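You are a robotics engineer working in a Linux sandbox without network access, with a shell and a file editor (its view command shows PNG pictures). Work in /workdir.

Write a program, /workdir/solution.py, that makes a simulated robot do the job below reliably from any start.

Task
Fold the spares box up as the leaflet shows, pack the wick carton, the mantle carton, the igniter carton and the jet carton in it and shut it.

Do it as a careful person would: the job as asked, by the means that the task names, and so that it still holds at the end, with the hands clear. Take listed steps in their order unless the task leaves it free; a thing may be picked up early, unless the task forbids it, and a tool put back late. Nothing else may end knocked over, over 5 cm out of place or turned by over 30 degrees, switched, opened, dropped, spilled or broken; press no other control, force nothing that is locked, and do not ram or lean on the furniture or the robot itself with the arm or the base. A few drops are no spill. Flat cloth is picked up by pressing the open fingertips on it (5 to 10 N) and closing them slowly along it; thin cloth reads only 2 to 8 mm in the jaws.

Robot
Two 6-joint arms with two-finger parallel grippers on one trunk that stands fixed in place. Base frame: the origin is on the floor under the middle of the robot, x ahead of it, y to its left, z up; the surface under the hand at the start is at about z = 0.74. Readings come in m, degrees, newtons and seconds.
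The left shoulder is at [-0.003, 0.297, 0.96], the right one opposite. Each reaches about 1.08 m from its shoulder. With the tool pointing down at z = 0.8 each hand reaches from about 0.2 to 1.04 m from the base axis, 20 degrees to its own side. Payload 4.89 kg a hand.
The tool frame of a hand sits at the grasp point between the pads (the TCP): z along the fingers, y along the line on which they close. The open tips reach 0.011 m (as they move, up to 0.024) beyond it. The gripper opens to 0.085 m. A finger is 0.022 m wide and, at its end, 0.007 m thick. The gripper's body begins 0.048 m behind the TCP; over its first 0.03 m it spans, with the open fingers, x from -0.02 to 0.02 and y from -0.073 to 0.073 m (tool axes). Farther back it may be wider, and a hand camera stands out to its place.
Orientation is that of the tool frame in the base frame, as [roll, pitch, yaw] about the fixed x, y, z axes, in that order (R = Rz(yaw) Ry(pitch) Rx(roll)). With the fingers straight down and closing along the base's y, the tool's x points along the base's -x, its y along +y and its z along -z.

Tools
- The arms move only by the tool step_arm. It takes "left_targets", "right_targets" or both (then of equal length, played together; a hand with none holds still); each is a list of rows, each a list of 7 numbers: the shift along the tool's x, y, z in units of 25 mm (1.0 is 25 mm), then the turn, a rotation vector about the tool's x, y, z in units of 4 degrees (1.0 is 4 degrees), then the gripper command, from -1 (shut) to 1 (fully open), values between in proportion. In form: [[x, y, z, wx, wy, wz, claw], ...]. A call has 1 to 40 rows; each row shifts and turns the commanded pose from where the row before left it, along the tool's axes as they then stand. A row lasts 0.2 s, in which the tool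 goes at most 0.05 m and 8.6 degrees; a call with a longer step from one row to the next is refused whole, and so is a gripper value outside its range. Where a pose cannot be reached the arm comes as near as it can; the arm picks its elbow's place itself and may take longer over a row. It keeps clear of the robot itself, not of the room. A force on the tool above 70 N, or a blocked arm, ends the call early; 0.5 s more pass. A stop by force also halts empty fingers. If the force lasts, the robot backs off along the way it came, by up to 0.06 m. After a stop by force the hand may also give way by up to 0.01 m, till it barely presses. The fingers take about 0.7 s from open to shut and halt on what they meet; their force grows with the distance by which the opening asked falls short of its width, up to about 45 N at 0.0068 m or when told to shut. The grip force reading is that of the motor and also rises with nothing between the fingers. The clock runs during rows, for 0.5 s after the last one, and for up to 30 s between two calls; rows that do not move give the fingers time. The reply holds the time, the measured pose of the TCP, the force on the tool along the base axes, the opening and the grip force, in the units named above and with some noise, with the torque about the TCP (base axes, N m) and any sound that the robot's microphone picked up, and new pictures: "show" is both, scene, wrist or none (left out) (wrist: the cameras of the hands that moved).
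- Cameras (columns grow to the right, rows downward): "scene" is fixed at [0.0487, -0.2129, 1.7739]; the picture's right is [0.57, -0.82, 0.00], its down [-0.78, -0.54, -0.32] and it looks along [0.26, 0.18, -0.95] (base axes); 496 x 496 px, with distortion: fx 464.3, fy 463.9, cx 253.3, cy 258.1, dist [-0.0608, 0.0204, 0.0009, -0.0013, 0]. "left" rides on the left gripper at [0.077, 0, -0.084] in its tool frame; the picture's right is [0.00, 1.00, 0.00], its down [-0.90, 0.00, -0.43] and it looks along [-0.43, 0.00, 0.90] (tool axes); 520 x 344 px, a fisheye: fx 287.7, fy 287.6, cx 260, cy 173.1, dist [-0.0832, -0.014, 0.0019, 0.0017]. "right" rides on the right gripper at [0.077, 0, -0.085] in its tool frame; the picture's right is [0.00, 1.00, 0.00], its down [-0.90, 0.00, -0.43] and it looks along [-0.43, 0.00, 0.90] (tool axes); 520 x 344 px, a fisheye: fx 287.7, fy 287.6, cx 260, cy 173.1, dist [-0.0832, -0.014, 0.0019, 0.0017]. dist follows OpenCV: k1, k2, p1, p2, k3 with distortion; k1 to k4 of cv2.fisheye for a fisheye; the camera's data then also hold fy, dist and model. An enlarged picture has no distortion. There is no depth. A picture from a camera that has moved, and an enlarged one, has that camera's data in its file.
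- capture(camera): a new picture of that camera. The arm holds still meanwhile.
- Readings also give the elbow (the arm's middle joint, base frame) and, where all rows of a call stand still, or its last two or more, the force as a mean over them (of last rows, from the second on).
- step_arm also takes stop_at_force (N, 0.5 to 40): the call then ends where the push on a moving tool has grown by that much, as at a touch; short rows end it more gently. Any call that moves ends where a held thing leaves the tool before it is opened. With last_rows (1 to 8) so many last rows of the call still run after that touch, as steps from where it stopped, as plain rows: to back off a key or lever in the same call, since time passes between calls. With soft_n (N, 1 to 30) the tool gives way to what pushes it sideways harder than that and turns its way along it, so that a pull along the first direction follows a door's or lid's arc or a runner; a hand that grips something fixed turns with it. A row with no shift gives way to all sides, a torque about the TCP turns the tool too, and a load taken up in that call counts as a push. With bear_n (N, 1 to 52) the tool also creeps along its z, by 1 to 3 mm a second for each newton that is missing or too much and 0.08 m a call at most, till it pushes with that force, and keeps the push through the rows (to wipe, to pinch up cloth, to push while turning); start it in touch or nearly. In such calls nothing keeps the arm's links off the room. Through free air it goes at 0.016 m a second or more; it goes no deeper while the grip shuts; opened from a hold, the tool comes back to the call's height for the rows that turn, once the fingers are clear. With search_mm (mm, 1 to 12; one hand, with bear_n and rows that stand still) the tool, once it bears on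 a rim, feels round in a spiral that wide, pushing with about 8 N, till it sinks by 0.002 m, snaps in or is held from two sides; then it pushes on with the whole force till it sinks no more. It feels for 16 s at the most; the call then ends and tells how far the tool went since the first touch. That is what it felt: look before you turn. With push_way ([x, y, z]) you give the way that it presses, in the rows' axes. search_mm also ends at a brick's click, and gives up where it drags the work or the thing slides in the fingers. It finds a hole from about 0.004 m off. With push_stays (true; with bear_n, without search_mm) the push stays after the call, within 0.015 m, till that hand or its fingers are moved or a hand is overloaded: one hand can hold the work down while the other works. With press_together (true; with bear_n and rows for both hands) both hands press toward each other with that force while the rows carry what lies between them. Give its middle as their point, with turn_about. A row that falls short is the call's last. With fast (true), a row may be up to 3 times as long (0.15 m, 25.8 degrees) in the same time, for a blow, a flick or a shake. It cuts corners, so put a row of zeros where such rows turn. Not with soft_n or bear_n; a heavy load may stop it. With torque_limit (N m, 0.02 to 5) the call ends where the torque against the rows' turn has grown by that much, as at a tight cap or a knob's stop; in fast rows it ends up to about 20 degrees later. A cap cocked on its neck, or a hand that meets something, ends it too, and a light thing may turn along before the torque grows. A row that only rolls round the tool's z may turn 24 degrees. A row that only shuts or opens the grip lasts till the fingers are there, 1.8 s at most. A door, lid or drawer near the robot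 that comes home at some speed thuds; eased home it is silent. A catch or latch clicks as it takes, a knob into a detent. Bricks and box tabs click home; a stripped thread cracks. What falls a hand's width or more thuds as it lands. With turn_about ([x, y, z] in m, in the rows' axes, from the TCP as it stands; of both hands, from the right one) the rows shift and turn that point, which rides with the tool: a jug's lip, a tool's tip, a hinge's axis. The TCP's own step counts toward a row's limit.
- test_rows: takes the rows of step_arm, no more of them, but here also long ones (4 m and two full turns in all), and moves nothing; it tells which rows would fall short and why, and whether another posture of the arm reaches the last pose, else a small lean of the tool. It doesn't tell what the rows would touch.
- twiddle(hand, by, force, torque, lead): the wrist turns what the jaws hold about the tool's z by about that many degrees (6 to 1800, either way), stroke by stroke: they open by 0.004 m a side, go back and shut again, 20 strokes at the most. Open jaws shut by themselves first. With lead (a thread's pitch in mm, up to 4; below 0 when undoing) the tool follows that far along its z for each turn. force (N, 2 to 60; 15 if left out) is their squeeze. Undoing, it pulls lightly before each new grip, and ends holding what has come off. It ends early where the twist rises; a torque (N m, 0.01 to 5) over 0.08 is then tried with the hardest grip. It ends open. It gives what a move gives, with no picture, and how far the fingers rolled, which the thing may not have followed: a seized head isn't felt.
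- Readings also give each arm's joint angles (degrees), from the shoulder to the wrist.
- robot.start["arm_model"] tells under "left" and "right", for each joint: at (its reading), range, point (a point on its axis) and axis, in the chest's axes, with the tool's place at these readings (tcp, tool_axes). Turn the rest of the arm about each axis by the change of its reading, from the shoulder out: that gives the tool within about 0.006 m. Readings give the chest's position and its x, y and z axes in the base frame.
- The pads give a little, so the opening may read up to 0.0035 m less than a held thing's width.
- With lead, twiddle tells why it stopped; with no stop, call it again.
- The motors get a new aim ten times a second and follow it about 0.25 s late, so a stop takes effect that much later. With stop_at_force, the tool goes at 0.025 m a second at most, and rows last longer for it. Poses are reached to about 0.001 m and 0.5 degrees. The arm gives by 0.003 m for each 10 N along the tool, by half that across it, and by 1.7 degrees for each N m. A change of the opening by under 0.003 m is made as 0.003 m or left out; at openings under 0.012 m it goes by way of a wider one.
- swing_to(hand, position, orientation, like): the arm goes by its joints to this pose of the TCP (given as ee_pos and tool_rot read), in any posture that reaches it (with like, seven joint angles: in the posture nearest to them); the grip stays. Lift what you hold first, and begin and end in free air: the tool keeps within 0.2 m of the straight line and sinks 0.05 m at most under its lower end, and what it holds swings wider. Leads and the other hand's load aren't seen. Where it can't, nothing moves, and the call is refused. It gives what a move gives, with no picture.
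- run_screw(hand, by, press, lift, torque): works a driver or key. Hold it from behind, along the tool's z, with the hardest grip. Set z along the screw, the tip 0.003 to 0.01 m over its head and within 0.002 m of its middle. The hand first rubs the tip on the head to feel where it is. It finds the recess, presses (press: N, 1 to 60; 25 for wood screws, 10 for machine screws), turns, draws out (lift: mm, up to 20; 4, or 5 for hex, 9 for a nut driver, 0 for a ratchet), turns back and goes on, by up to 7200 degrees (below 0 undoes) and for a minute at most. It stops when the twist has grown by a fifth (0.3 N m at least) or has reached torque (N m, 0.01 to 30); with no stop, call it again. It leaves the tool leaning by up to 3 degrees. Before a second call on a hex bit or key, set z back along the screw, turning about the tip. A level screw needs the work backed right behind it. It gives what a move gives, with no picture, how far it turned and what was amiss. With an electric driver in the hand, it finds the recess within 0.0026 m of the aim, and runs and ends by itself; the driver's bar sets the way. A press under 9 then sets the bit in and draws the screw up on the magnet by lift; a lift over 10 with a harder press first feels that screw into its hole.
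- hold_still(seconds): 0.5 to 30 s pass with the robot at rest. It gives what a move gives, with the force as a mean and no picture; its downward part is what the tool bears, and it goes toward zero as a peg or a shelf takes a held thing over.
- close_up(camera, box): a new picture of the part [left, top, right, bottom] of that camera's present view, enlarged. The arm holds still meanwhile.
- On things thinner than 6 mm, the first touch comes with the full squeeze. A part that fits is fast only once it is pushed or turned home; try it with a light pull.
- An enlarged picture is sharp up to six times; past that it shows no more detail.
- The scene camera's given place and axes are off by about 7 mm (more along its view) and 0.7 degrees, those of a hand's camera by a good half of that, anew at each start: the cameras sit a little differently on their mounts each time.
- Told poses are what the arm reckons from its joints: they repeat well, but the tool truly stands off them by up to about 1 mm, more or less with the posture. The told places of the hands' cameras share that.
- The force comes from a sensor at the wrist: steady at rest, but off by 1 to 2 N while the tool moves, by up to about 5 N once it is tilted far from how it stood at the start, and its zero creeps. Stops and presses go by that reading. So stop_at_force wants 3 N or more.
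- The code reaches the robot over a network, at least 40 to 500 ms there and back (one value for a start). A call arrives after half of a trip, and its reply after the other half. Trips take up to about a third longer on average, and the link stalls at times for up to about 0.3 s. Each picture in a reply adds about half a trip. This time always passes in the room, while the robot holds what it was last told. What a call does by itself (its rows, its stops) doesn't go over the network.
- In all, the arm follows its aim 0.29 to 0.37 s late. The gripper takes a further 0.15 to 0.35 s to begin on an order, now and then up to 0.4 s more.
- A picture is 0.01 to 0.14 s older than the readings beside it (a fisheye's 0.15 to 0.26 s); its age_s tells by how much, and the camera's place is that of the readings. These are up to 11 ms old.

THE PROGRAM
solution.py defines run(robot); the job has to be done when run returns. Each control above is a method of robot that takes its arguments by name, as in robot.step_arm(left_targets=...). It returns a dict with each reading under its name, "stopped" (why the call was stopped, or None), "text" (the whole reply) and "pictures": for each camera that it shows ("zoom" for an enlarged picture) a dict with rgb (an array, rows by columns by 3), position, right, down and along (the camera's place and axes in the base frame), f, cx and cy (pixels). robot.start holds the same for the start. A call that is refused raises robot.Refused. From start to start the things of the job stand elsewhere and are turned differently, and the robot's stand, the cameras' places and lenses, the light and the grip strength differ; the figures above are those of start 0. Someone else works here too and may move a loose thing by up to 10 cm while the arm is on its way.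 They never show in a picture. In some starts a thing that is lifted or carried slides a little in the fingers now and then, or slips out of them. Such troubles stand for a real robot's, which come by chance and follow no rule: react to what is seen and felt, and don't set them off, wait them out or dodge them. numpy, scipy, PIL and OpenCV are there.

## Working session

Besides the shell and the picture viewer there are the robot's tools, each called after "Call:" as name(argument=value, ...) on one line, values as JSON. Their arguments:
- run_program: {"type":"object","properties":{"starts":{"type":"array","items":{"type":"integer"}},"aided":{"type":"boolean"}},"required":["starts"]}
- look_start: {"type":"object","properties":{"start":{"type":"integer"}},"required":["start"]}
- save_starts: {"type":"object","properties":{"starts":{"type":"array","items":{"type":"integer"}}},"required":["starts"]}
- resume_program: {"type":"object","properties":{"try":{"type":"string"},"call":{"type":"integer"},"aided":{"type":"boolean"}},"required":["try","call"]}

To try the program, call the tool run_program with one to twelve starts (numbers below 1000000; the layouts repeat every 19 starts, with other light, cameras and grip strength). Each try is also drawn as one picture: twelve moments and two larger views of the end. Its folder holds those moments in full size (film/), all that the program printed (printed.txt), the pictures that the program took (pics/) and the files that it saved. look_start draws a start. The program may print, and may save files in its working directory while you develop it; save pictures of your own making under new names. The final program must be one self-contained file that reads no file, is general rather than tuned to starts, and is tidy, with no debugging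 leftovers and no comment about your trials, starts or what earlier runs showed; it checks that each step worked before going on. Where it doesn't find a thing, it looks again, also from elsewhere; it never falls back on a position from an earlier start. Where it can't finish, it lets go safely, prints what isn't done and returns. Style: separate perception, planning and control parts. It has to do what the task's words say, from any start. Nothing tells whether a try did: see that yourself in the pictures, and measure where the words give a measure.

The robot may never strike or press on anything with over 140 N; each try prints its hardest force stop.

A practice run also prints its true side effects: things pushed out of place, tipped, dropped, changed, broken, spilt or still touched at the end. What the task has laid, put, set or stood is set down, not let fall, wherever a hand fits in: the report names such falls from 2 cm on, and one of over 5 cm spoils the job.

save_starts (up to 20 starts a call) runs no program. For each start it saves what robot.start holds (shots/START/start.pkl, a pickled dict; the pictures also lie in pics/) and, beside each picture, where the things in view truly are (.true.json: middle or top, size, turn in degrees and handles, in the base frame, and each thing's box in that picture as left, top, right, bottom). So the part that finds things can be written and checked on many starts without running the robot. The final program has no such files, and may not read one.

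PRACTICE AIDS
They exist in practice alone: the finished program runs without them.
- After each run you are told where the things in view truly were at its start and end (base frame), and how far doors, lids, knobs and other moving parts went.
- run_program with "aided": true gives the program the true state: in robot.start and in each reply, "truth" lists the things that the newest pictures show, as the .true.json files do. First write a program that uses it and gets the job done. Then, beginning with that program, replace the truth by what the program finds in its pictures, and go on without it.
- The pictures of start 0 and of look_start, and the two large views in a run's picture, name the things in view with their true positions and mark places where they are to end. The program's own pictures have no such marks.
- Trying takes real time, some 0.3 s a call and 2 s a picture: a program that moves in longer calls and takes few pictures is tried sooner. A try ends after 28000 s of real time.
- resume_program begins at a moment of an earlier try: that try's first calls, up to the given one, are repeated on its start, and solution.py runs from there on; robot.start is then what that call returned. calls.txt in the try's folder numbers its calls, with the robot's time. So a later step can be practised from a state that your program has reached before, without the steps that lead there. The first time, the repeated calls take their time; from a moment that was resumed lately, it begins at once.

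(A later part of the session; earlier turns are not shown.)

```bash
cd /workdir; ls; wc -l src/*.py dev/*.py; cat src/a_geometry.py
```

```text
dev
pics
runs
shots
solution.py
src
start0
v
   350 src/a_geometry.py
   358 src/b_perception.py
   509 src/c_planning.py
   145 src/d_control.py
   319 src/e_job.py
    35 dev/cam.py
    17 dev/chk.py
    33 dev/close_k.py
    35 dev/close_k2.py
    19 dev/detail.py
    48 dev/dry.py
    90 dev/harness.py
    41 dev/kin.py
    17 dev/layouts.py
   243 dev/lib.py
    16 dev/mont.py
    18 dev/pv.py
    12 dev/vw.py
  2305 total
"""Folds the spares box as its leaflet shows, packs the four cartons in it and shuts it.

The file has five parts: geometry, perception, planning, control and the job itself.
Lengths are in metres, angles in degrees and forces in newtons.
"""
import heapq
import itertools
import re
from dataclasses import dataclass, field, replace
from typing import NamedTuple

import cv2
import numpy as np
from scipy.spatial.transform import Rotation


class Trouble(Exception):
    """A step did not go as planned."""


# ======================================================================================
# Geometry: frames, the hands, the arms and the box
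# ======================================================================================

TABLE = 0.74
HANDS = ("left", "right")
OTHER = {"left": "right", "right": "left"}
X, Y, Z = np.eye(3)
FULL_GAP = 0.085
PAD_HALF_WIDTH = 0.011
PAD_HALF_DEPTH = 0.0057


def vec(*values):
    return np.array(values, float)


def sin(angle):
    return np.sin(np.radians(angle))


def cos(angle):
    return np.cos(np.radians(angle))


def heading(angle):
    return vec(cos(angle), sin(angle), 0)


def turn(axis, angle):
    return Rotation.from_rotvec(np.radians(angle) * axis / np.linalg.norm(axis)).as_matrix()


def wrap(angle, period=360):
    return (angle + period / 2) % period - period / 2


def grid(*axes):
    return np.stack(np.meshgrid(*axes, indexing="ij"), -1).reshape(-1, len(axes))


def rectangle(size, inset, height, count=8):
    """Points along the four sides of a level rectangle, that far inside it."""
    shares, half = np.linspace(-.8, .8, count), np.array(size) / 2
    return np.concatenate([grid(shares * half[0], (inset - half[1], half[1] - inset), [height]),
                           grid((inset - half[0], half[0] - inset), shares * half[1], [height])])


def aim(azimuth, lean_way=0, lean=0):
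    """Fingers down with the camera toward `azimuth`, the wrist leaning toward `lean_way`."""
    return turn(heading(lean_way + 90), lean) @ turn(Z, azimuth) @ np.diag([1., -1., -1.])


def tip_length(gap):
    """How far the fingertips reach beyond the TCP at this opening."""
    return np.interp(gap, [0, .015, .03, .045, .06, .085], [.0228, .0229, .0222, .0205, .0175, .0102])


class Pose(NamedTuple):
    """A hand's TCP, its axes and its opening."""
    p: np.ndarray
    R: np.ndarray
    gap: float

    def shifted(self, by):
        return self._replace(p=self.p + by)

    def opened(self, gap):
        return self._replace(gap=gap)


def tip_at(point, R, gap=0., x=0., y=0.):
    """The pose that puts the point (x, y) of the fingertips' end plane at `point`."""
    return Pose(point - R @ vec(x, y, tip_length(gap)), R, gap)


def stack(poses):
    return Pose(*(np.array(part) for part in zip(*poses)))


class Place(NamedTuple):
    """Where a thing lies on the table."""
    x: float
    y: float
    yaw: float

    @property
    def origin(self):
        return vec(self.x, self.y, TABLE)

    @property
    def axes(self):
        return turn(Z, self.yaw)

    def point(self, local):
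        return local @ self.axes.T + self.origin

    def local(self, point):
        return (point - self.origin) @ self.axes

    def pose(self, local):
        return Pose(self.point(local.p), self.axes @ local.R, local.gap)

    def shifted(self, local):
        return Place(*self.point(local)[:2], self.yaw)

    def place(self, local):
        return Place(*self.point(vec(local.x, local.y, 0))[:2], self.yaw + local.yaw)

    def local_place(self, place):
        return Place(*self.local(place.origin)[:2], place.yaw - self.yaw)


def at_places(places, points):
    """Points given in a thing's own frame, for each of many places (rows of x, y, yaw)."""
    R = Rotation.from_euler("z", places[:, 2:], degrees=True).as_matrix()
    return points @ np.swapaxes(R, 1, 2) + np.c_[places[:, :2], np.full(len(places), TABLE)][:, None]


def beads(start, end, radius, count):
    """Spheres (x, y, z, radius) strung along a segment; the ends may be batches of points."""
    start, end = np.broadcast_arrays(start, end)
    t = np.linspace(0, 1, count)[:, None]
    centres = start[..., None, :] * (1 - t) + end[..., None, :] * t
    return np.concatenate([centres, np.full(centres.shape[:-1] + (1,), radius)], -1)


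def hand_spheres(gap):
    """Spheres around a hand, in its tool frame."""
    half, tip, spread = gap / 2, tip_length(gap), gap / FULL_GAP
    parts = []
    for s in (1, -1):
        parts += [beads(vec(0, s * (half + .006), tip - .011), vec(0, s * (half + .006), tip - .04), .012, 3),
                  beads(vec(0, s * (half + .024), tip - .053),
                        vec(0, s * (.057 + .012 * spread), -.068 - .024 * spread), .013, 4),
                  beads(vec(0, s * (.6 * half + .01), -.05), vec(0, s * .024, -.085), .022, 2)]
    parts += [beads(vec(0, 0, -.11), vec(0, 0, -.23), .042, 4),
              beads(vec(-.044, 0, -.1), vec(-.044, 0, -.115), .022, 2),
              beads(vec(.081, -.01, -.103), vec(.081, .01, -.103), .024, 2)]
    return np.concatenate(parts)


class Arm:
    """The posture and bulk of one arm for a batch of poses."""

    def __init__(self, hand, pose):
        side = 1 if hand == "left" else -1
        base = vec(.06, side * .42, .96)
        tool_z = pose.R[..., 2]
        wrist3 = pose.p - .242 * tool_z
        out = wrist3 - base
        radius = np.hypot(out[..., 0], out[..., 1])
        plane = np.arctan2(out[..., 1], out[..., 0]) + side * np.arcsin(.134 / np.maximum(radius, .135))
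        ahead = np.stack([np.cos(plane), np.sin(plane), 0 * plane], -1)
        across = np.cross(Z, ahead)
        axis5 = np.cross(tool_z, across)
        sine5 = np.linalg.norm(axis5, axis=-1)
        axis5 = axis5 / np.maximum(sine5, 1e-9)[..., None]
        inward = -side * across
        wrist2 = wrist3 - .1 * axis5
        wrist1 = wrist2 - .127 * inward
        far, high = np.sum((wrist1 - base) * ahead, -1), wrist1[..., 2] - base[2]
        span = np.hypot(far, high)
        bend = np.arccos(np.clip((span ** 2 - .425 ** 2 - .392 ** 2) / (2 * .425 * .392), -1, 1))
        rise = np.arctan2(high, far) + np.arctan2(.392 * np.sin(bend), .425 + .392 * np.cos(bend))
        elbow = base + .425 * (np.cos(rise)[..., None] * ahead + np.sin(rise)[..., None] * Z)
        self.plane = np.degrees(plane)
        self.roll = np.degrees(np.arctan2(-np.sum(pose.R[..., 1] * axis5, -1), -np.sum(pose.R[..., 0] * axis5, -1)))
        self.joint_room = np.minimum.reduce([span - .125, .80 - span, far - .1, (sine5 - .35) * .2,
                                             (172 - np.abs(self.roll)) * .002])
        column = base + 0 * inward
        self.root = np.concatenate([beads(column - .14 * Z, column + .02 * Z, .062, 4),
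                                    beads(column + .04 * inward, column + .158 * inward, .06, 3),
                                    beads(column + .138 * inward, elbow + .138 * inward, .052, 11)[..., 1:, :]], -2)
        self.forearm = np.concatenate([beads(elbow + .15 * inward, elbow + .15 * inward, .083, 1),
                                       beads(elbow + .08 * inward, elbow + .027 * inward, .056, 2),
                                       beads(elbow + .007 * inward, wrist1, .04, 11)], -2)
        self.wrist = np.concatenate([beads(wrist1 - .02 * inward, wrist2, .042, 4),
                                     beads(wrist2 - .01 * axis5, wrist3 + .01 * axis5, .042, 4)], -2)
        gaps, which = np.unique(np.round(pose.gap, 3), return_inverse=True)
        local = np.array([hand_spheres(gap) for gap in gaps])[which.reshape(np.shape(pose.gap))]
        centres = local[..., :3] @ np.swapaxes(pose.R, -1, -2) + pose.p[..., None, :]
        self.hand = np.concatenate([centres, np.broadcast_to(local[..., 3:], centres.shape[:-1] + (1,))], -1)
        self.links = np.concatenate([self.root, self.forearm, self.wrist], -2)
        self.spheres = np.concatenate([self.links, self.hand], -2)


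def gap_between(a, b):
    """The least distance between two sets of spheres, batch by batch."""
    squares = (np.sum(a[..., :3] ** 2, -1)[..., :, None] + np.sum(b[..., :3] ** 2, -1)[..., None, :]
               - 2 * a[..., :3] @ np.swapaxes(b[..., :3], -1, -2))
    return (np.sqrt(np.maximum(squares, 0)) - a[..., :, None, 3] - b[..., None, :, 3]).min((-1, -2))


CARD = 0.003


class Panel(NamedTuple):
    """A panel of the flat blank. The blank's frame: origin under the bottom's middle, y toward the lid."""
    parent: str
    hinge: np.ndarray       # the middle of its crease
    way: float              # the heading from the crease to the free edge
    length: float           # from the crease to the free edge
    outline: np.ndarray


def blank_panels():
    def panel(parent, hinge, way, length, outline, mirror=1):
        scale = vec(mirror, 1) / 1000
        return Panel(parent, vec(*(hinge * scale), CARD / 2), way, length / 1000, np.array(outline) * scale)

    def both_halves(half):
        return half + [(-x, y) for x, y in reversed(half)]

    panels = {
        "bottom": panel("", (0, 0), 0, 0, both_halves([(91.5, -96.7), (91.5, 96.5)])),
        "front wall": panel("bottom", (0, -96.7), 270, 40.6, both_halves([(93, -137.3), (93, -96.7)])),
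        "wall top": panel("front wall", (0, -137.3), 270, 6.8, both_halves([(88.5, -144.1), (88.5, -137.3)])),
        "inner wall": panel("wall top", (0, -144.1), 270, 39.4, both_halves(
            [(34, -183.5), (34, -187), (68, -187), (68, -183.5), (86.5, -183.5), (88.5, -144.1)])),
        "back wall": panel("bottom", (0, 96.5), 90, 40.6, both_halves([(92, 96.5), (92, 137.1)])),
        "lid": panel("back wall", (0, 137.1), 90, 182.7, both_halves([(88, 137.1), (88, 319.8)])),
        "flap": panel("lid", (0, 319.8), 90, 32.5, both_halves([(82.3, 319.8), (71.2, 352.6)])),
    }
    for name, s in (("left", -1), ("right", 1)):
        side, way = f"{name} side", 90 - 90 * s
        panels[side] = panel("bottom", (91.5, 0), way, 41, [(91.5, -93.2), (132.5, -93.2), (132.5, 93.2), (91.5, 93.2)], s)
        panels[f"{name} front ear"] = panel(side, (113, -93.2), 270, 53.8, [
            (95, -147), (121, -147), (130.6, -128), (130.6, -93.2), (95, -93.2)], s)
        panels[f"{name} back ear"] = panel(side, (113, 93.2), 90, 47.8, [
            (95, 93.2), (130.6, 93.2), (130.6, 120), (121, 141), (95, 141)], s)
        panels[f"{name} wing"] = panel("lid", (86.5, 228), way, 33.5, [
            (88, 143), (95, 145), (103, 151), (112, 164), (120, 180), (120, 301), (88, 313)], s)
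    return panels


PANELS = blank_panels()
SIDES = ("left side", "right side")
FRONT_EARS = ("left front ear", "right front ear")
BACK_EARS = ("left back ear", "right back ear")
WINGS = ("left wing", "right wing")
LOCKED_TRAY = {**dict.fromkeys(SIDES + FRONT_EARS, 90), "front wall": 89, "wall top": 93, "inner wall": 86}
BACK_HINGE = PANELS["back wall"].hinge
WALL_HEIGHT = 0.0436

CARTON_HEIGHT = 0.017
CARTONS = {"wick": (.100, .026), "mantle": (.056, .044), "igniter": (.058, .032), "jet": (.044, .036)}
BOARD_SIZE = (.14, .30)
BOARD_HEIGHT = 0.011
LEAFLET_WIDTH, LEAFLET_DEPTH, LEAFLET_HEIGHT, LEAFLET_LEAN = .42, .194, .265, 26


def crease_turn(panel, angle):
    return turn(heading(panel.way - 90), angle)


@dataclass
class Box:
    """The blank's place and how far each crease is bent.

    `rocked`: it lies on its lid, with the tray raised. `locked`: the front wall's tabs hold the tray in shape.
    """
    place: Place
    angles: dict = field(default_factory=lambda: dict.fromkeys(PANELS, 0.))
    rocked: bool = False
    locked: bool = False

    def bent(self, angles):
        return replace(self, angles={**self.angles, **angles})

    def frames(self):
        """For each panel the turn and shift that take it from the flat blank to where it is in the box's frame."""
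        R = turn(X, -self.angles["back wall"] * self.rocked)
        frames = {"bottom": (R, BACK_HINGE - R @ BACK_HINGE)}
        for name, panel in PANELS.items():
            if panel.parent:
                R0, t0 = frames[panel.parent]
                R = crease_turn(panel, self.angles[name])
                frames[name] = R0 @ R, R0 @ (panel.hinge - R @ panel.hinge) + t0
        return frames

    def spheres(self):
        """Small spheres along the outlines and across the panels, in the box's frame."""
        parts = []
        for name, (R, t) in self.frames().items():
            corners = np.c_[PANELS[name].outline, np.full(len(PANELS[name].outline), CARD / 2)] @ R.T + t
            ends = np.roll(corners, 1, 0)
            if name in ("bottom", "lid"):
                corners, ends = np.r_[corners, corners[:2]], np.r_[ends, corners[2:]]
            parts += [beads(a, b, CARD / 2, int(np.linalg.norm(b - a) / .025) + 2)[1:] for a, b in zip(corners, ends)]
        return np.concatenate(parts)


@dataclass
class Block:
    """Something on the table to keep clear of: a cuboid whose -y face may lean back."""
    place: Place
    size: tuple
    height: float
    lean: float = 0.

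    def gap_to(self, spheres):
        x, y, z = np.moveaxis(self.place.local(spheres[..., :3]), -1, 0)
        half_x, half_y = self.size[0] / 2, self.size[1] / 2
        front = z * sin(self.lean) - (y + half_y) * cos(self.lean)
        beyond = np.stack([np.abs(x) - half_x, np.maximum(front, y - half_y), z - self.height])
        return (np.linalg.norm(np.maximum(beyond, 0), axis=0) + np.minimum(beyond.max(0), 0) - spheres[..., 3]).min(-1)


@dataclass
class Scene:
    """What is known of the table."""
    box: Box = None
    leaflet: Block = None
    board: Block = None
    cartons: dict = field(default_factory=dict)     # the Block of each carton that is not packed
    packed: dict = field(default_factory=dict)      # the Place, in the box's frame, of each that is
    table_edge: float = None                        # the x of the table's near edge

    def blocks(self):
        return [block for block in (self.leaflet, self.board, *self.cartons.values()) if block]

    def in_tray(self, point):
        return np.abs(self.box.place.local(point)[:2]).max() < .088

    def floor_at(self, point):
        """The height above the table of what a carton at this point would stand on."""
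        if np.all(np.abs(self.board.place.local(point)[:2]) < np.array(BOARD_SIZE) / 2):
            return BOARD_HEIGHT
        return CARD if self.in_tray(point) else 0.
```

```bash
cd /workdir; cat src/b_perception.py
```

```text
from a_geometry import *  # DEV


# ======================================================================================
# Perception, 1: pictures, and searching them for a shape
# ======================================================================================

def sample(image, pixels):
    """The image's values at the pixels (column, row); NaN outside it."""
    flat = pixels.reshape(-1, 2).astype(np.float32)
    padded = np.resize(flat, (len(flat) // 1000 + 1, 1000, 2))
    values = cv2.remap(image, padded, None, cv2.INTER_LINEAR, borderValue=np.nan)
    return values.ravel()[:len(flat)].reshape(pixels.shape[:-1])


class View:
    """A picture of a hand's camera as maps of colour ratios, which shadows hardly change. NaN marks the unseen."""

    def __init__(self, hand, picture, poses, mount):
        self.hand, self.mount = hand, mount
        self.told_eye = np.array(picture["position"])
        self.told_axes = np.array([picture[axis] for axis in ("right", "down", "along")])
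        self.focus, self.centre = vec(picture["f"], picture["fy"]), vec(picture["cx"], picture["cy"])
        self.distortion = picture["dist"]
        rgb = cv2.GaussianBlur(picture["rgb"].astype(np.float32), (0, 0), .6)
        unseen = self.covered(rgb.shape[:2], poses) | (cv2.erode(rgb.max(-1), np.ones((5, 5))) < 4)
        self.red, self.green, self.blue = np.where(unseen, np.nan, np.log(np.moveaxis(rgb, -1, 0) + 3))
        self.light = (self.red + self.green) / 2
        self.warmth = self.red - self.blue
        brown = self.warmth > max(.2, .45 * np.nanpercentile(self.warmth, 80))
        self.brown = np.where(unseen, np.nan, brown).astype(np.float32)
        tint = self.green - self.red + .15 * self.warmth
        self.tint = np.where(cv2.erode(brown.astype(np.uint8), np.ones((3, 3))), tint, np.nan)

    @property
    def eye(self):
        return self.told_eye + self.mount[:3] @ self.told_axes

    def project(self, points):
        """The pixels of points in the base frame."""
        axes = Rotation.from_rotvec(self.mount[3:], degrees=True).as_matrix() @ self.told_axes
        rays = (points - self.eye) @ axes.T
        radius = np.hypot(rays[..., 0], rays[..., 1]) + 1e-9
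        angle = np.arctan2(radius, rays[..., 2])
        bent = angle * np.polyval([*self.distortion[::-1], 1], np.minimum(angle, 1.4) ** 2)
        return self.centre + self.focus * rays[..., :2] * (bent / radius)[..., None]

    def covered(self, shape, poses):
        """The pixels behind the robot's own arms."""
        mask = np.zeros(shape, np.uint8)
        own, other = Arm(self.hand, poses[self.hand]), Arm(OTHER[self.hand], poses[OTHER[self.hand]])
        for *centre, radius in np.r_[own.hand, other.spheres]:
            ray = centre - self.eye
            distance = np.linalg.norm(ray)
            if distance > radius + .02 and ray @ self.told_axes[2] > .25 * distance:
                across = np.linalg.svd(ray[None])[2][1:]
                ring = np.array([heading(angle)[:2] for angle in range(0, 360, 30)]) @ across
                rim = self.project(centre + ring * (1.1 * radius + .002))
                cv2.fillConvexPoly(mask, np.clip(rim, -2000, 2000).astype(np.int32), 1)
        return mask > 0


def search(images, inner, outer, places, spread):
    """Places at which the images are high at the inner points and low at the outer ones, best first, and their scores.

    The images come as pairs of a view and one of its maps. The best of the given places are improved on by
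    random steps that start as wide as `spread`.
    """
    def scores(candidates):
        points = at_places(candidates, np.array([inner, outer]).reshape(-1, 3))
        values = np.array([sample(image, view.project(points)) for view, image in images])
        steps = values[..., :len(inner)] - values[..., len(inner):]
        return (np.nansum(steps, 0) / np.maximum(np.isfinite(steps).sum(0), 1)).mean(-1)

    random = np.random.default_rng(0)
    first = np.concatenate([scores(part) for part in np.array_split(places, len(places) // 2000 + 1)])
    best = places[np.argsort(-first)[:12]]
    for scale in .75 ** np.arange(9):
        tries = best[:, None] + random.normal(size=(len(best), 25, 3)) * spread * scale * (np.arange(25) > 0)[:, None]
        values = scores(tries.reshape(-1, 3)).reshape(len(best), -1)
        best, score = tries[np.arange(len(best)), values.argmax(1)], values.max(1)
    order = np.argsort(-score)
    return [Place(*place) for place in best[order]], score[order]


# ======================================================================================
# Perception, 2: the box's edges
# ======================================================================================

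BLANK_CORNER = vec(-.14, -.195)


def blank_map():
    """The flat blank at half a millimetre a pixel: the number of the panel at each pixel, or -1."""
    numbers = np.full((1110, 560), -1, np.int32)
    for number, panel in enumerate(PANELS.values()):
        cv2.fillPoly(numbers, [np.round((panel.outline - BLANK_CORNER) * 2000).astype(np.int32)], number)
    return numbers


BLANK_MAP = blank_map()


def panel_number(points):
    cells = np.clip(np.round((points[..., :2] - BLANK_CORNER) * 2000), 0, vec(*BLANK_MAP.shape[::-1]) - 1).astype(int)
    return BLANK_MAP[cells[..., 1], cells[..., 0]]


class Edges(NamedTuple):
    """Short pieces of the panels' outlines, in the flat blank's frame."""
    panel: np.ndarray       # its number
    middle: np.ndarray
    span: np.ndarray        # from one end to the other
    outward: np.ndarray
    fluted: np.ndarray      # a cut edge, which shows the card's flutes; else a crease or a mere outline

    def chosen(self, which):
        return Edges(*(part[which] for part in self))


def blank_edges():
    pieces, names = [], list(PANELS)
    for number, panel in enumerate(PANELS.values()):
        corners = np.c_[panel.outline, np.full(len(panel.outline), CARD / 2)]
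        for start, end in zip(corners, np.roll(corners, 1, 0)):
            length = np.linalg.norm(end - start)
            count, normal = max(round(length / .02), int(length > .009)), np.cross(end - start, Z) / length
            for middle in start + (end - start) * (np.arange(count)[:, None] + .5) / max(count, 1):
                outward = -normal if panel_number(middle + .001 * normal) == number else normal
                beyond = panel_number(middle + .001 * outward)
                if beyond < 0 or names[beyond] == panel.parent:
                    pieces.append((number, middle, (end - start) / count, outward, beyond < 0))
    return Edges(*map(np.array, zip(*pieces)))


EDGES = blank_edges()


def frames_in_base(box):
    R, t = map(np.array, zip(*map(box.frames().get, PANELS)))
    return box.place.axes @ R, box.place.point(t)


def carried(frames, panel, points, shift=1):
    """Points (or with shift 0, directions) of the flat blank, carried along with their panels."""
    return np.einsum("nij,nj->ni", frames[0][panel], points) + shift * frames[1][panel]


def first_hit(frames, eye, points):
    """How far along the ray from the eye to each point the card is first met: 1 at the point, inf if never."""
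    R, t = frames
    start, rays = np.einsum("pji,pj->pi", R, eye - t)[:, None], (points - eye) @ R
    share = (CARD / 2 - start[..., 2]) / np.where(rays[..., 2] == 0, 1e-9, rays[..., 2])
    hits = panel_number(start + share[..., None] * rays) == np.arange(len(R))[:, None]
    return np.where(hits & (share > 0), share, np.inf).min(0)


def visible_edges(box, eye):
    """The pieces that an eye sees as fluted bands or as the card's outline; `outward` then points across the sight."""
    frames = frames_in_base(box)
    points = carried(frames, EDGES.panel, EDGES.middle)
    sight = np.einsum("nji,nj->ni", frames[0][EDGES.panel], eye - points)
    sight /= np.linalg.norm(sight, axis=1, keepdims=True)
    across = np.cross(EDGES.span, sight)
    foreshortening = np.linalg.norm(across, axis=1) / np.linalg.norm(EDGES.span, axis=1)
    across /= np.linalg.norm(across, axis=1, keepdims=True)
    probe = carried(frames, EDGES.panel, across, 0)
    free = [np.isinf(first_hit(frames, eye, points + side * .0045 * probe)) for side in (1, -1)]
    across[free[1]] *= -1
    facing = np.sum(EDGES.outward * sight, -1)
    fluted = EDGES.fluted & (facing > .5) & (first_hit(frames, eye, points) > .99)
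    bulge = np.where(EDGES.fluted[:, None], np.sign(across) * Z, across) * CARD / 2
    edges = Edges(EDGES.panel, EDGES.middle + bulge * ~fluted[:, None], EDGES.span, across, fluted)
    return edges.chosen((fluted | (free[0] != free[1])) & (foreshortening > .5))


def evidence(view, box, edges, reach):
    """Each piece's pixel and normal, offsets along that normal, and how well an edge shows at each (0 to 1, or NaN)."""
    frames = frames_in_base(box)
    pixel, *ends, beside = (view.project(carried(frames, edges.panel, edges.middle + by))
                            for by in (0, edges.span / 2, -edges.span / 2, edges.outward * .003))
    span = ends[0] - ends[1]
    normal = span[:, ::-1] * vec(1, -1) / np.linalg.norm(span, axis=1, keepdims=True)
    normal *= np.sign(np.sum(normal * (beside - pixel), -1, keepdims=True))
    offsets = np.arange(-reach - 3.5, reach + 3.6, .5)
    strips = (pixel[:, None, None] + offsets[:, None, None] * normal[:, None, None]
              + np.linspace(-.47, .47, 14)[:, None] * span[:, None, None])
    tint, light = sample(view.tint, strips).mean(-1), sample(view.light, strips)
    step = (tint[:, 4:-10] - tint[:, 10:-4]) / .05
    flutes = np.abs(light[..., :-4] - 2 * light[..., 2:-2] + light[..., 4:]).mean(-1)
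    flutes = (flutes[:, :-2] + flutes[:, 1:-1] + flutes[:, 2:]) / 3
    ridge = (flutes[:, 6:-6] - (flutes[:, :-12] + flutes[:, 12:]) / 2) / .15
    strength = np.maximum(np.where(edges.fluted[:, None], ridge, step), 0)
    return pixel, normal, offsets[7:-7], strength ** 2 / (strength ** 2 + .3)


def shown_edges(views, box):
    """For each piece that the views could show: how well it shows, and whether it runs along the box's y."""
    shown, lengthwise = [], []
    for view in views:
        edges = visible_edges(box, view.eye)
        shown.append(evidence(view, box, edges, 1)[3].max(1))
        spans = carried(frames_in_base(box), edges.panel, edges.span, 0) @ box.place.axes
        lengthwise.append(np.abs(spans[:, 1]) > 2 * np.abs(spans[:, 0]))
    shown, lengthwise = np.concatenate(shown), np.concatenate(lengthwise)
    return shown[np.isfinite(shown)], lengthwise[np.isfinite(shown)]


def agreement(views, box):
    return np.sum(shown_edges(views, box)[0] - .3)


def pinned_down(views, box):
    """Whether enough edges show, both ways, to be sure of the box's place."""
    shown, lengthwise = shown_edges(views, box)
    return all(part.sum() > max(4, .38 * len(part)) for part in (shown[lengthwise], shown[~lengthwise]))


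def align(views, box, panels, reach, calibrate=False):
    """Draws the box's place and these panels' angles, and the cameras' mounts too if asked, onto the edges seen."""
    mounts = list({view.hand: view.mount for view in views}.values()) if calibrate else []
    start = np.concatenate([box.place, [box.angles[name] for name in panels], *mounts])
    doubts = np.concatenate([(.01, .01, 3), [3] * len(panels), *[(.003, .003, .005, .35, .35, .35)] * len(mounts)])
    expected = np.where(np.arange(len(start)) < 3 + len(panels), start, 0)

    def adopt(values):
        for mount, part in zip(mounts, values[3 + len(panels):].reshape(-1, 6)):
            mount[:] = part
        return replace(box, place=Place(*values[:3])).bent(dict(zip(panels, values[3:])))

    def pixels(values):
        frames = frames_in_base(adopt(values))
        return np.concatenate([view.project(carried(frames, e.panel, e.middle)) for view, e in zip(views, edges)])

    values = start
    for width in (reach, 3):
        now = adopt(values)
        edges = [visible_edges(now, view.eye) for view in views]
        pixel, normal, offsets, strength = zip(*(evidence(view, now, e, width) for view, e in zip(views, edges)))
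        pixel, normal, offsets, strength = np.concatenate(pixel), np.concatenate(normal), offsets[0], np.concatenate(strength)
        strength = np.nan_to_num(strength)
        slopes = np.stack([np.sum((pixels(values + .01 * step) - pixel) * normal, 1) / .01 for step in np.diag(doubts)], 1)
        change = np.zeros(len(values))
        if width > 3:
            shifts = grid(*[np.linspace(-1.2, 1.2, 17)] * 3)
            cells = np.clip(np.round((shifts @ slopes[:, :3].T + width) * 2), 0, len(offsets) - 1).astype(int)
            change[:3] = shifts[strength[np.arange(len(strength)), cells].sum(1).argmax()]
        for tolerance in (3, 2.5, 2, 1.5, 1.5, 1, 1, 1):
            pull = strength ** 4 * np.exp(-.5 * ((offsets - (slopes @ change)[:, None]) / tolerance) ** 2)
            target = pull @ offsets / (pull.sum(1) + 1e-9)
            weight = pull.max(1) ** .5 / .7 ** 2
            change = np.linalg.solve(slopes.T * weight @ slopes + np.eye(len(values)),
                                     slopes.T * weight @ target + (expected - values) / doubts)
        values = values + change * doubts
    return adopt(values)


def scan_angle(views, box, name):
    """The box with that panel at the angle that agrees best with the views, and whether no other angle comes near."""
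    angles = np.arange(-78 if name.endswith("ear") else 0, 125 if name in SIDES + ("flap",) else 100, 3.)
    scores = np.array([agreement(views, box.bent({name: angle})) for angle in angles])
    scores -= .005 * np.abs(angles - box.angles[name])
    best = angles[scores.argmax()]
    return box.bent({name: best}), scores.max() - scores[np.abs(angles - best) > 20].max() > .7


def search_box(views, box, places, spread):
    """The box at the best of the places to which a search for its whole outline leads, or where it was."""
    edges, frames = visible_edges(box, views[0].eye), frames_in_base(replace(box, place=Place(0, 0, 0)))
    inner, outer = (carried(frames, edges.panel, edges.middle + by * edges.outward) - TABLE * Z for by in (-.008, .008))
    found, _ = search([(view, view.tint) for view in views], inner, outer, places, spread)
    distinct = [place for i, place in enumerate(found)
                if all(np.any(np.abs(vec(*place) - earlier) > (.01, .01, 3)) for earlier in found[:i])]
    return max((align(views, replace(box, place=place), (), 12) for place in [box.place] + distinct[:3]),
               key=lambda candidate: agreement(views, candidate))


def find_blank(views):
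    places = grid(np.arange(.25, .66, .02), np.arange(-.1, .5, .02), np.arange(-180, 180, 8.))
    box = search_box(views, Box(Place(*views[-1].eye[:2], 0)), places, vec(.01, .01, 4))
    return replace(box, place=box.place._replace(yaw=wrap(box.place.yaw)))


def fit_box(views, box, unsure):
    """The box as the views show it, near where it was, and whether the angles of the unsure panels are clear."""
    steps = np.arange(-.12, .121, .015)
    box = search_box(views, box, box.place + grid(steps, steps, np.arange(-36, 37, 6.)), vec(.008, .008, 3))
    clear = True
    for name in unsure:
        box, distinct = scan_angle(views, box, name)
        clear &= distinct
    loose = [name for name, angle in box.angles.items() if abs(angle) > 10 and not (box.locked and name in LOCKED_TRAY)]
    if "back wall" in loose and "lid" not in loose and not box.rocked:
        loose.append("lid")
    return align(views, box, loose, 6), clear


# ======================================================================================
# Perception, 3: the other things on the table
# ======================================================================================

def find_table_edge(views):
    """The x at which the wood begins."""
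    ys = np.arange(-.25, .6, .02)
    found, score = search([(view, view.brown) for view in views],
                          grid((.005, .02, .04), ys, [0]), grid((-.005, -.02, -.04), ys, [0]),
                          grid(np.arange(.16, .42, .005), [0], [0]), vec(.003, 0, 0))
    return found[0].x if score[0] > .15 else None


def find_board(views):
    """The grey board, which stands out from the brown of the table."""
    inner, outer = (np.concatenate([rectangle(BOARD_SIZE, side * by, BOARD_HEIGHT) for by in (.004, .014)]) for side in (1, -1))
    found, score = search([(view, 1 - view.brown) for view in views], inner, outer,
                          grid(np.arange(.25, .7, .015), np.arange(-.45, .3, .015), np.arange(-90, 90, 8.)), vec(.008, .008, 4))
    return Block(found[0], BOARD_SIZE, BOARD_HEIGHT) if score[0] > .55 else None


def find_leaflet(views):
    """The leaflet, by the white margins of its leaning face."""
    def margins(inset):
        half = LEAFLET_WIDTH / 2
        x, up = np.r_[grid(np.linspace(-.9, .9, 16) * half, [inset]), grid((inset - half, half - inset), np.linspace(.03, .15, 6))].T
        return np.c_[x, up * sin(LEAFLET_LEAN) - LEAFLET_DEPTH / 2, up * cos(LEAFLET_LEAN)]

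    inner, outer = (np.concatenate([margins(side * by) for by in (.004, .01, .02)]) for side in (1, -1))
    found, score = search([(view, 1 - view.brown) for view in views], inner, outer,
                          grid(np.arange(.55, .95, .015), np.arange(-.35, .5, .02), np.arange(-135, -44, 5.)), vec(.008, .01, 3))
    return Block(found[0], (LEAFLET_WIDTH, LEAFLET_DEPTH), LEAFLET_HEIGHT, LEAFLET_LEAN) if score[0] > .4 else None


CARTON_HUES = {"wick": 182, "mantle": 268, "igniter": 48, "jet": 322}


def find_carton(view, name, around, reach, floor):
    """A carton near a point, by the coloured frame round its label. `floor` tells how high it stands at a place."""
    cell = .002
    chroma = ((view.green - view.red) + 1j * (view.blue - view.green)) * np.exp(-1j * np.radians(CARTON_HUES[name]))
    colour = np.clip(chroma.real - np.abs(chroma.imag), 0, .4).astype(np.float32)

    def frame(height):
        ring, label, beyond = (rectangle(CARTONS[name], inset, height + CARTON_HEIGHT) for inset in (.002, .007, -.004))
        return np.r_[ring, ring], np.r_[label, beyond]

    inner, outer = frame(floor(vec(*around[:2], TABLE)))
    steps = np.arange(-reach, reach, cell)
    cells = grid(around[0] + steps, around[1] + steps, [TABLE + inner[0, 2]])
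    plan = cv2.GaussianBlur(np.nan_to_num(sample(colour, view.project(cells))).reshape(len(steps), -1), (0, 0), .7)
    guesses = []
    for yaw in range(-90, 90, 6):
        kernel = np.zeros((65, 65), np.float32)
        for points, sign in ((inner, 1), (outer, -1)):
            np.add.at(kernel, tuple(np.round(points @ turn(Z, yaw).T / cell + 32).astype(int).T[:2]), sign)
        guesses.append((*cells[cv2.filter2D(plan, -1, kernel).argmax(), :2], yaw))
    for _ in range(2):
        found, score = search([(view, colour)], inner, outer, np.array(guesses), vec(.002, .002, 3))
        inner, outer = frame(floor(found[0].origin))
    return Block(found[0], CARTONS[name], inner[0, 2]), score[0]  # DEVSCORE
```

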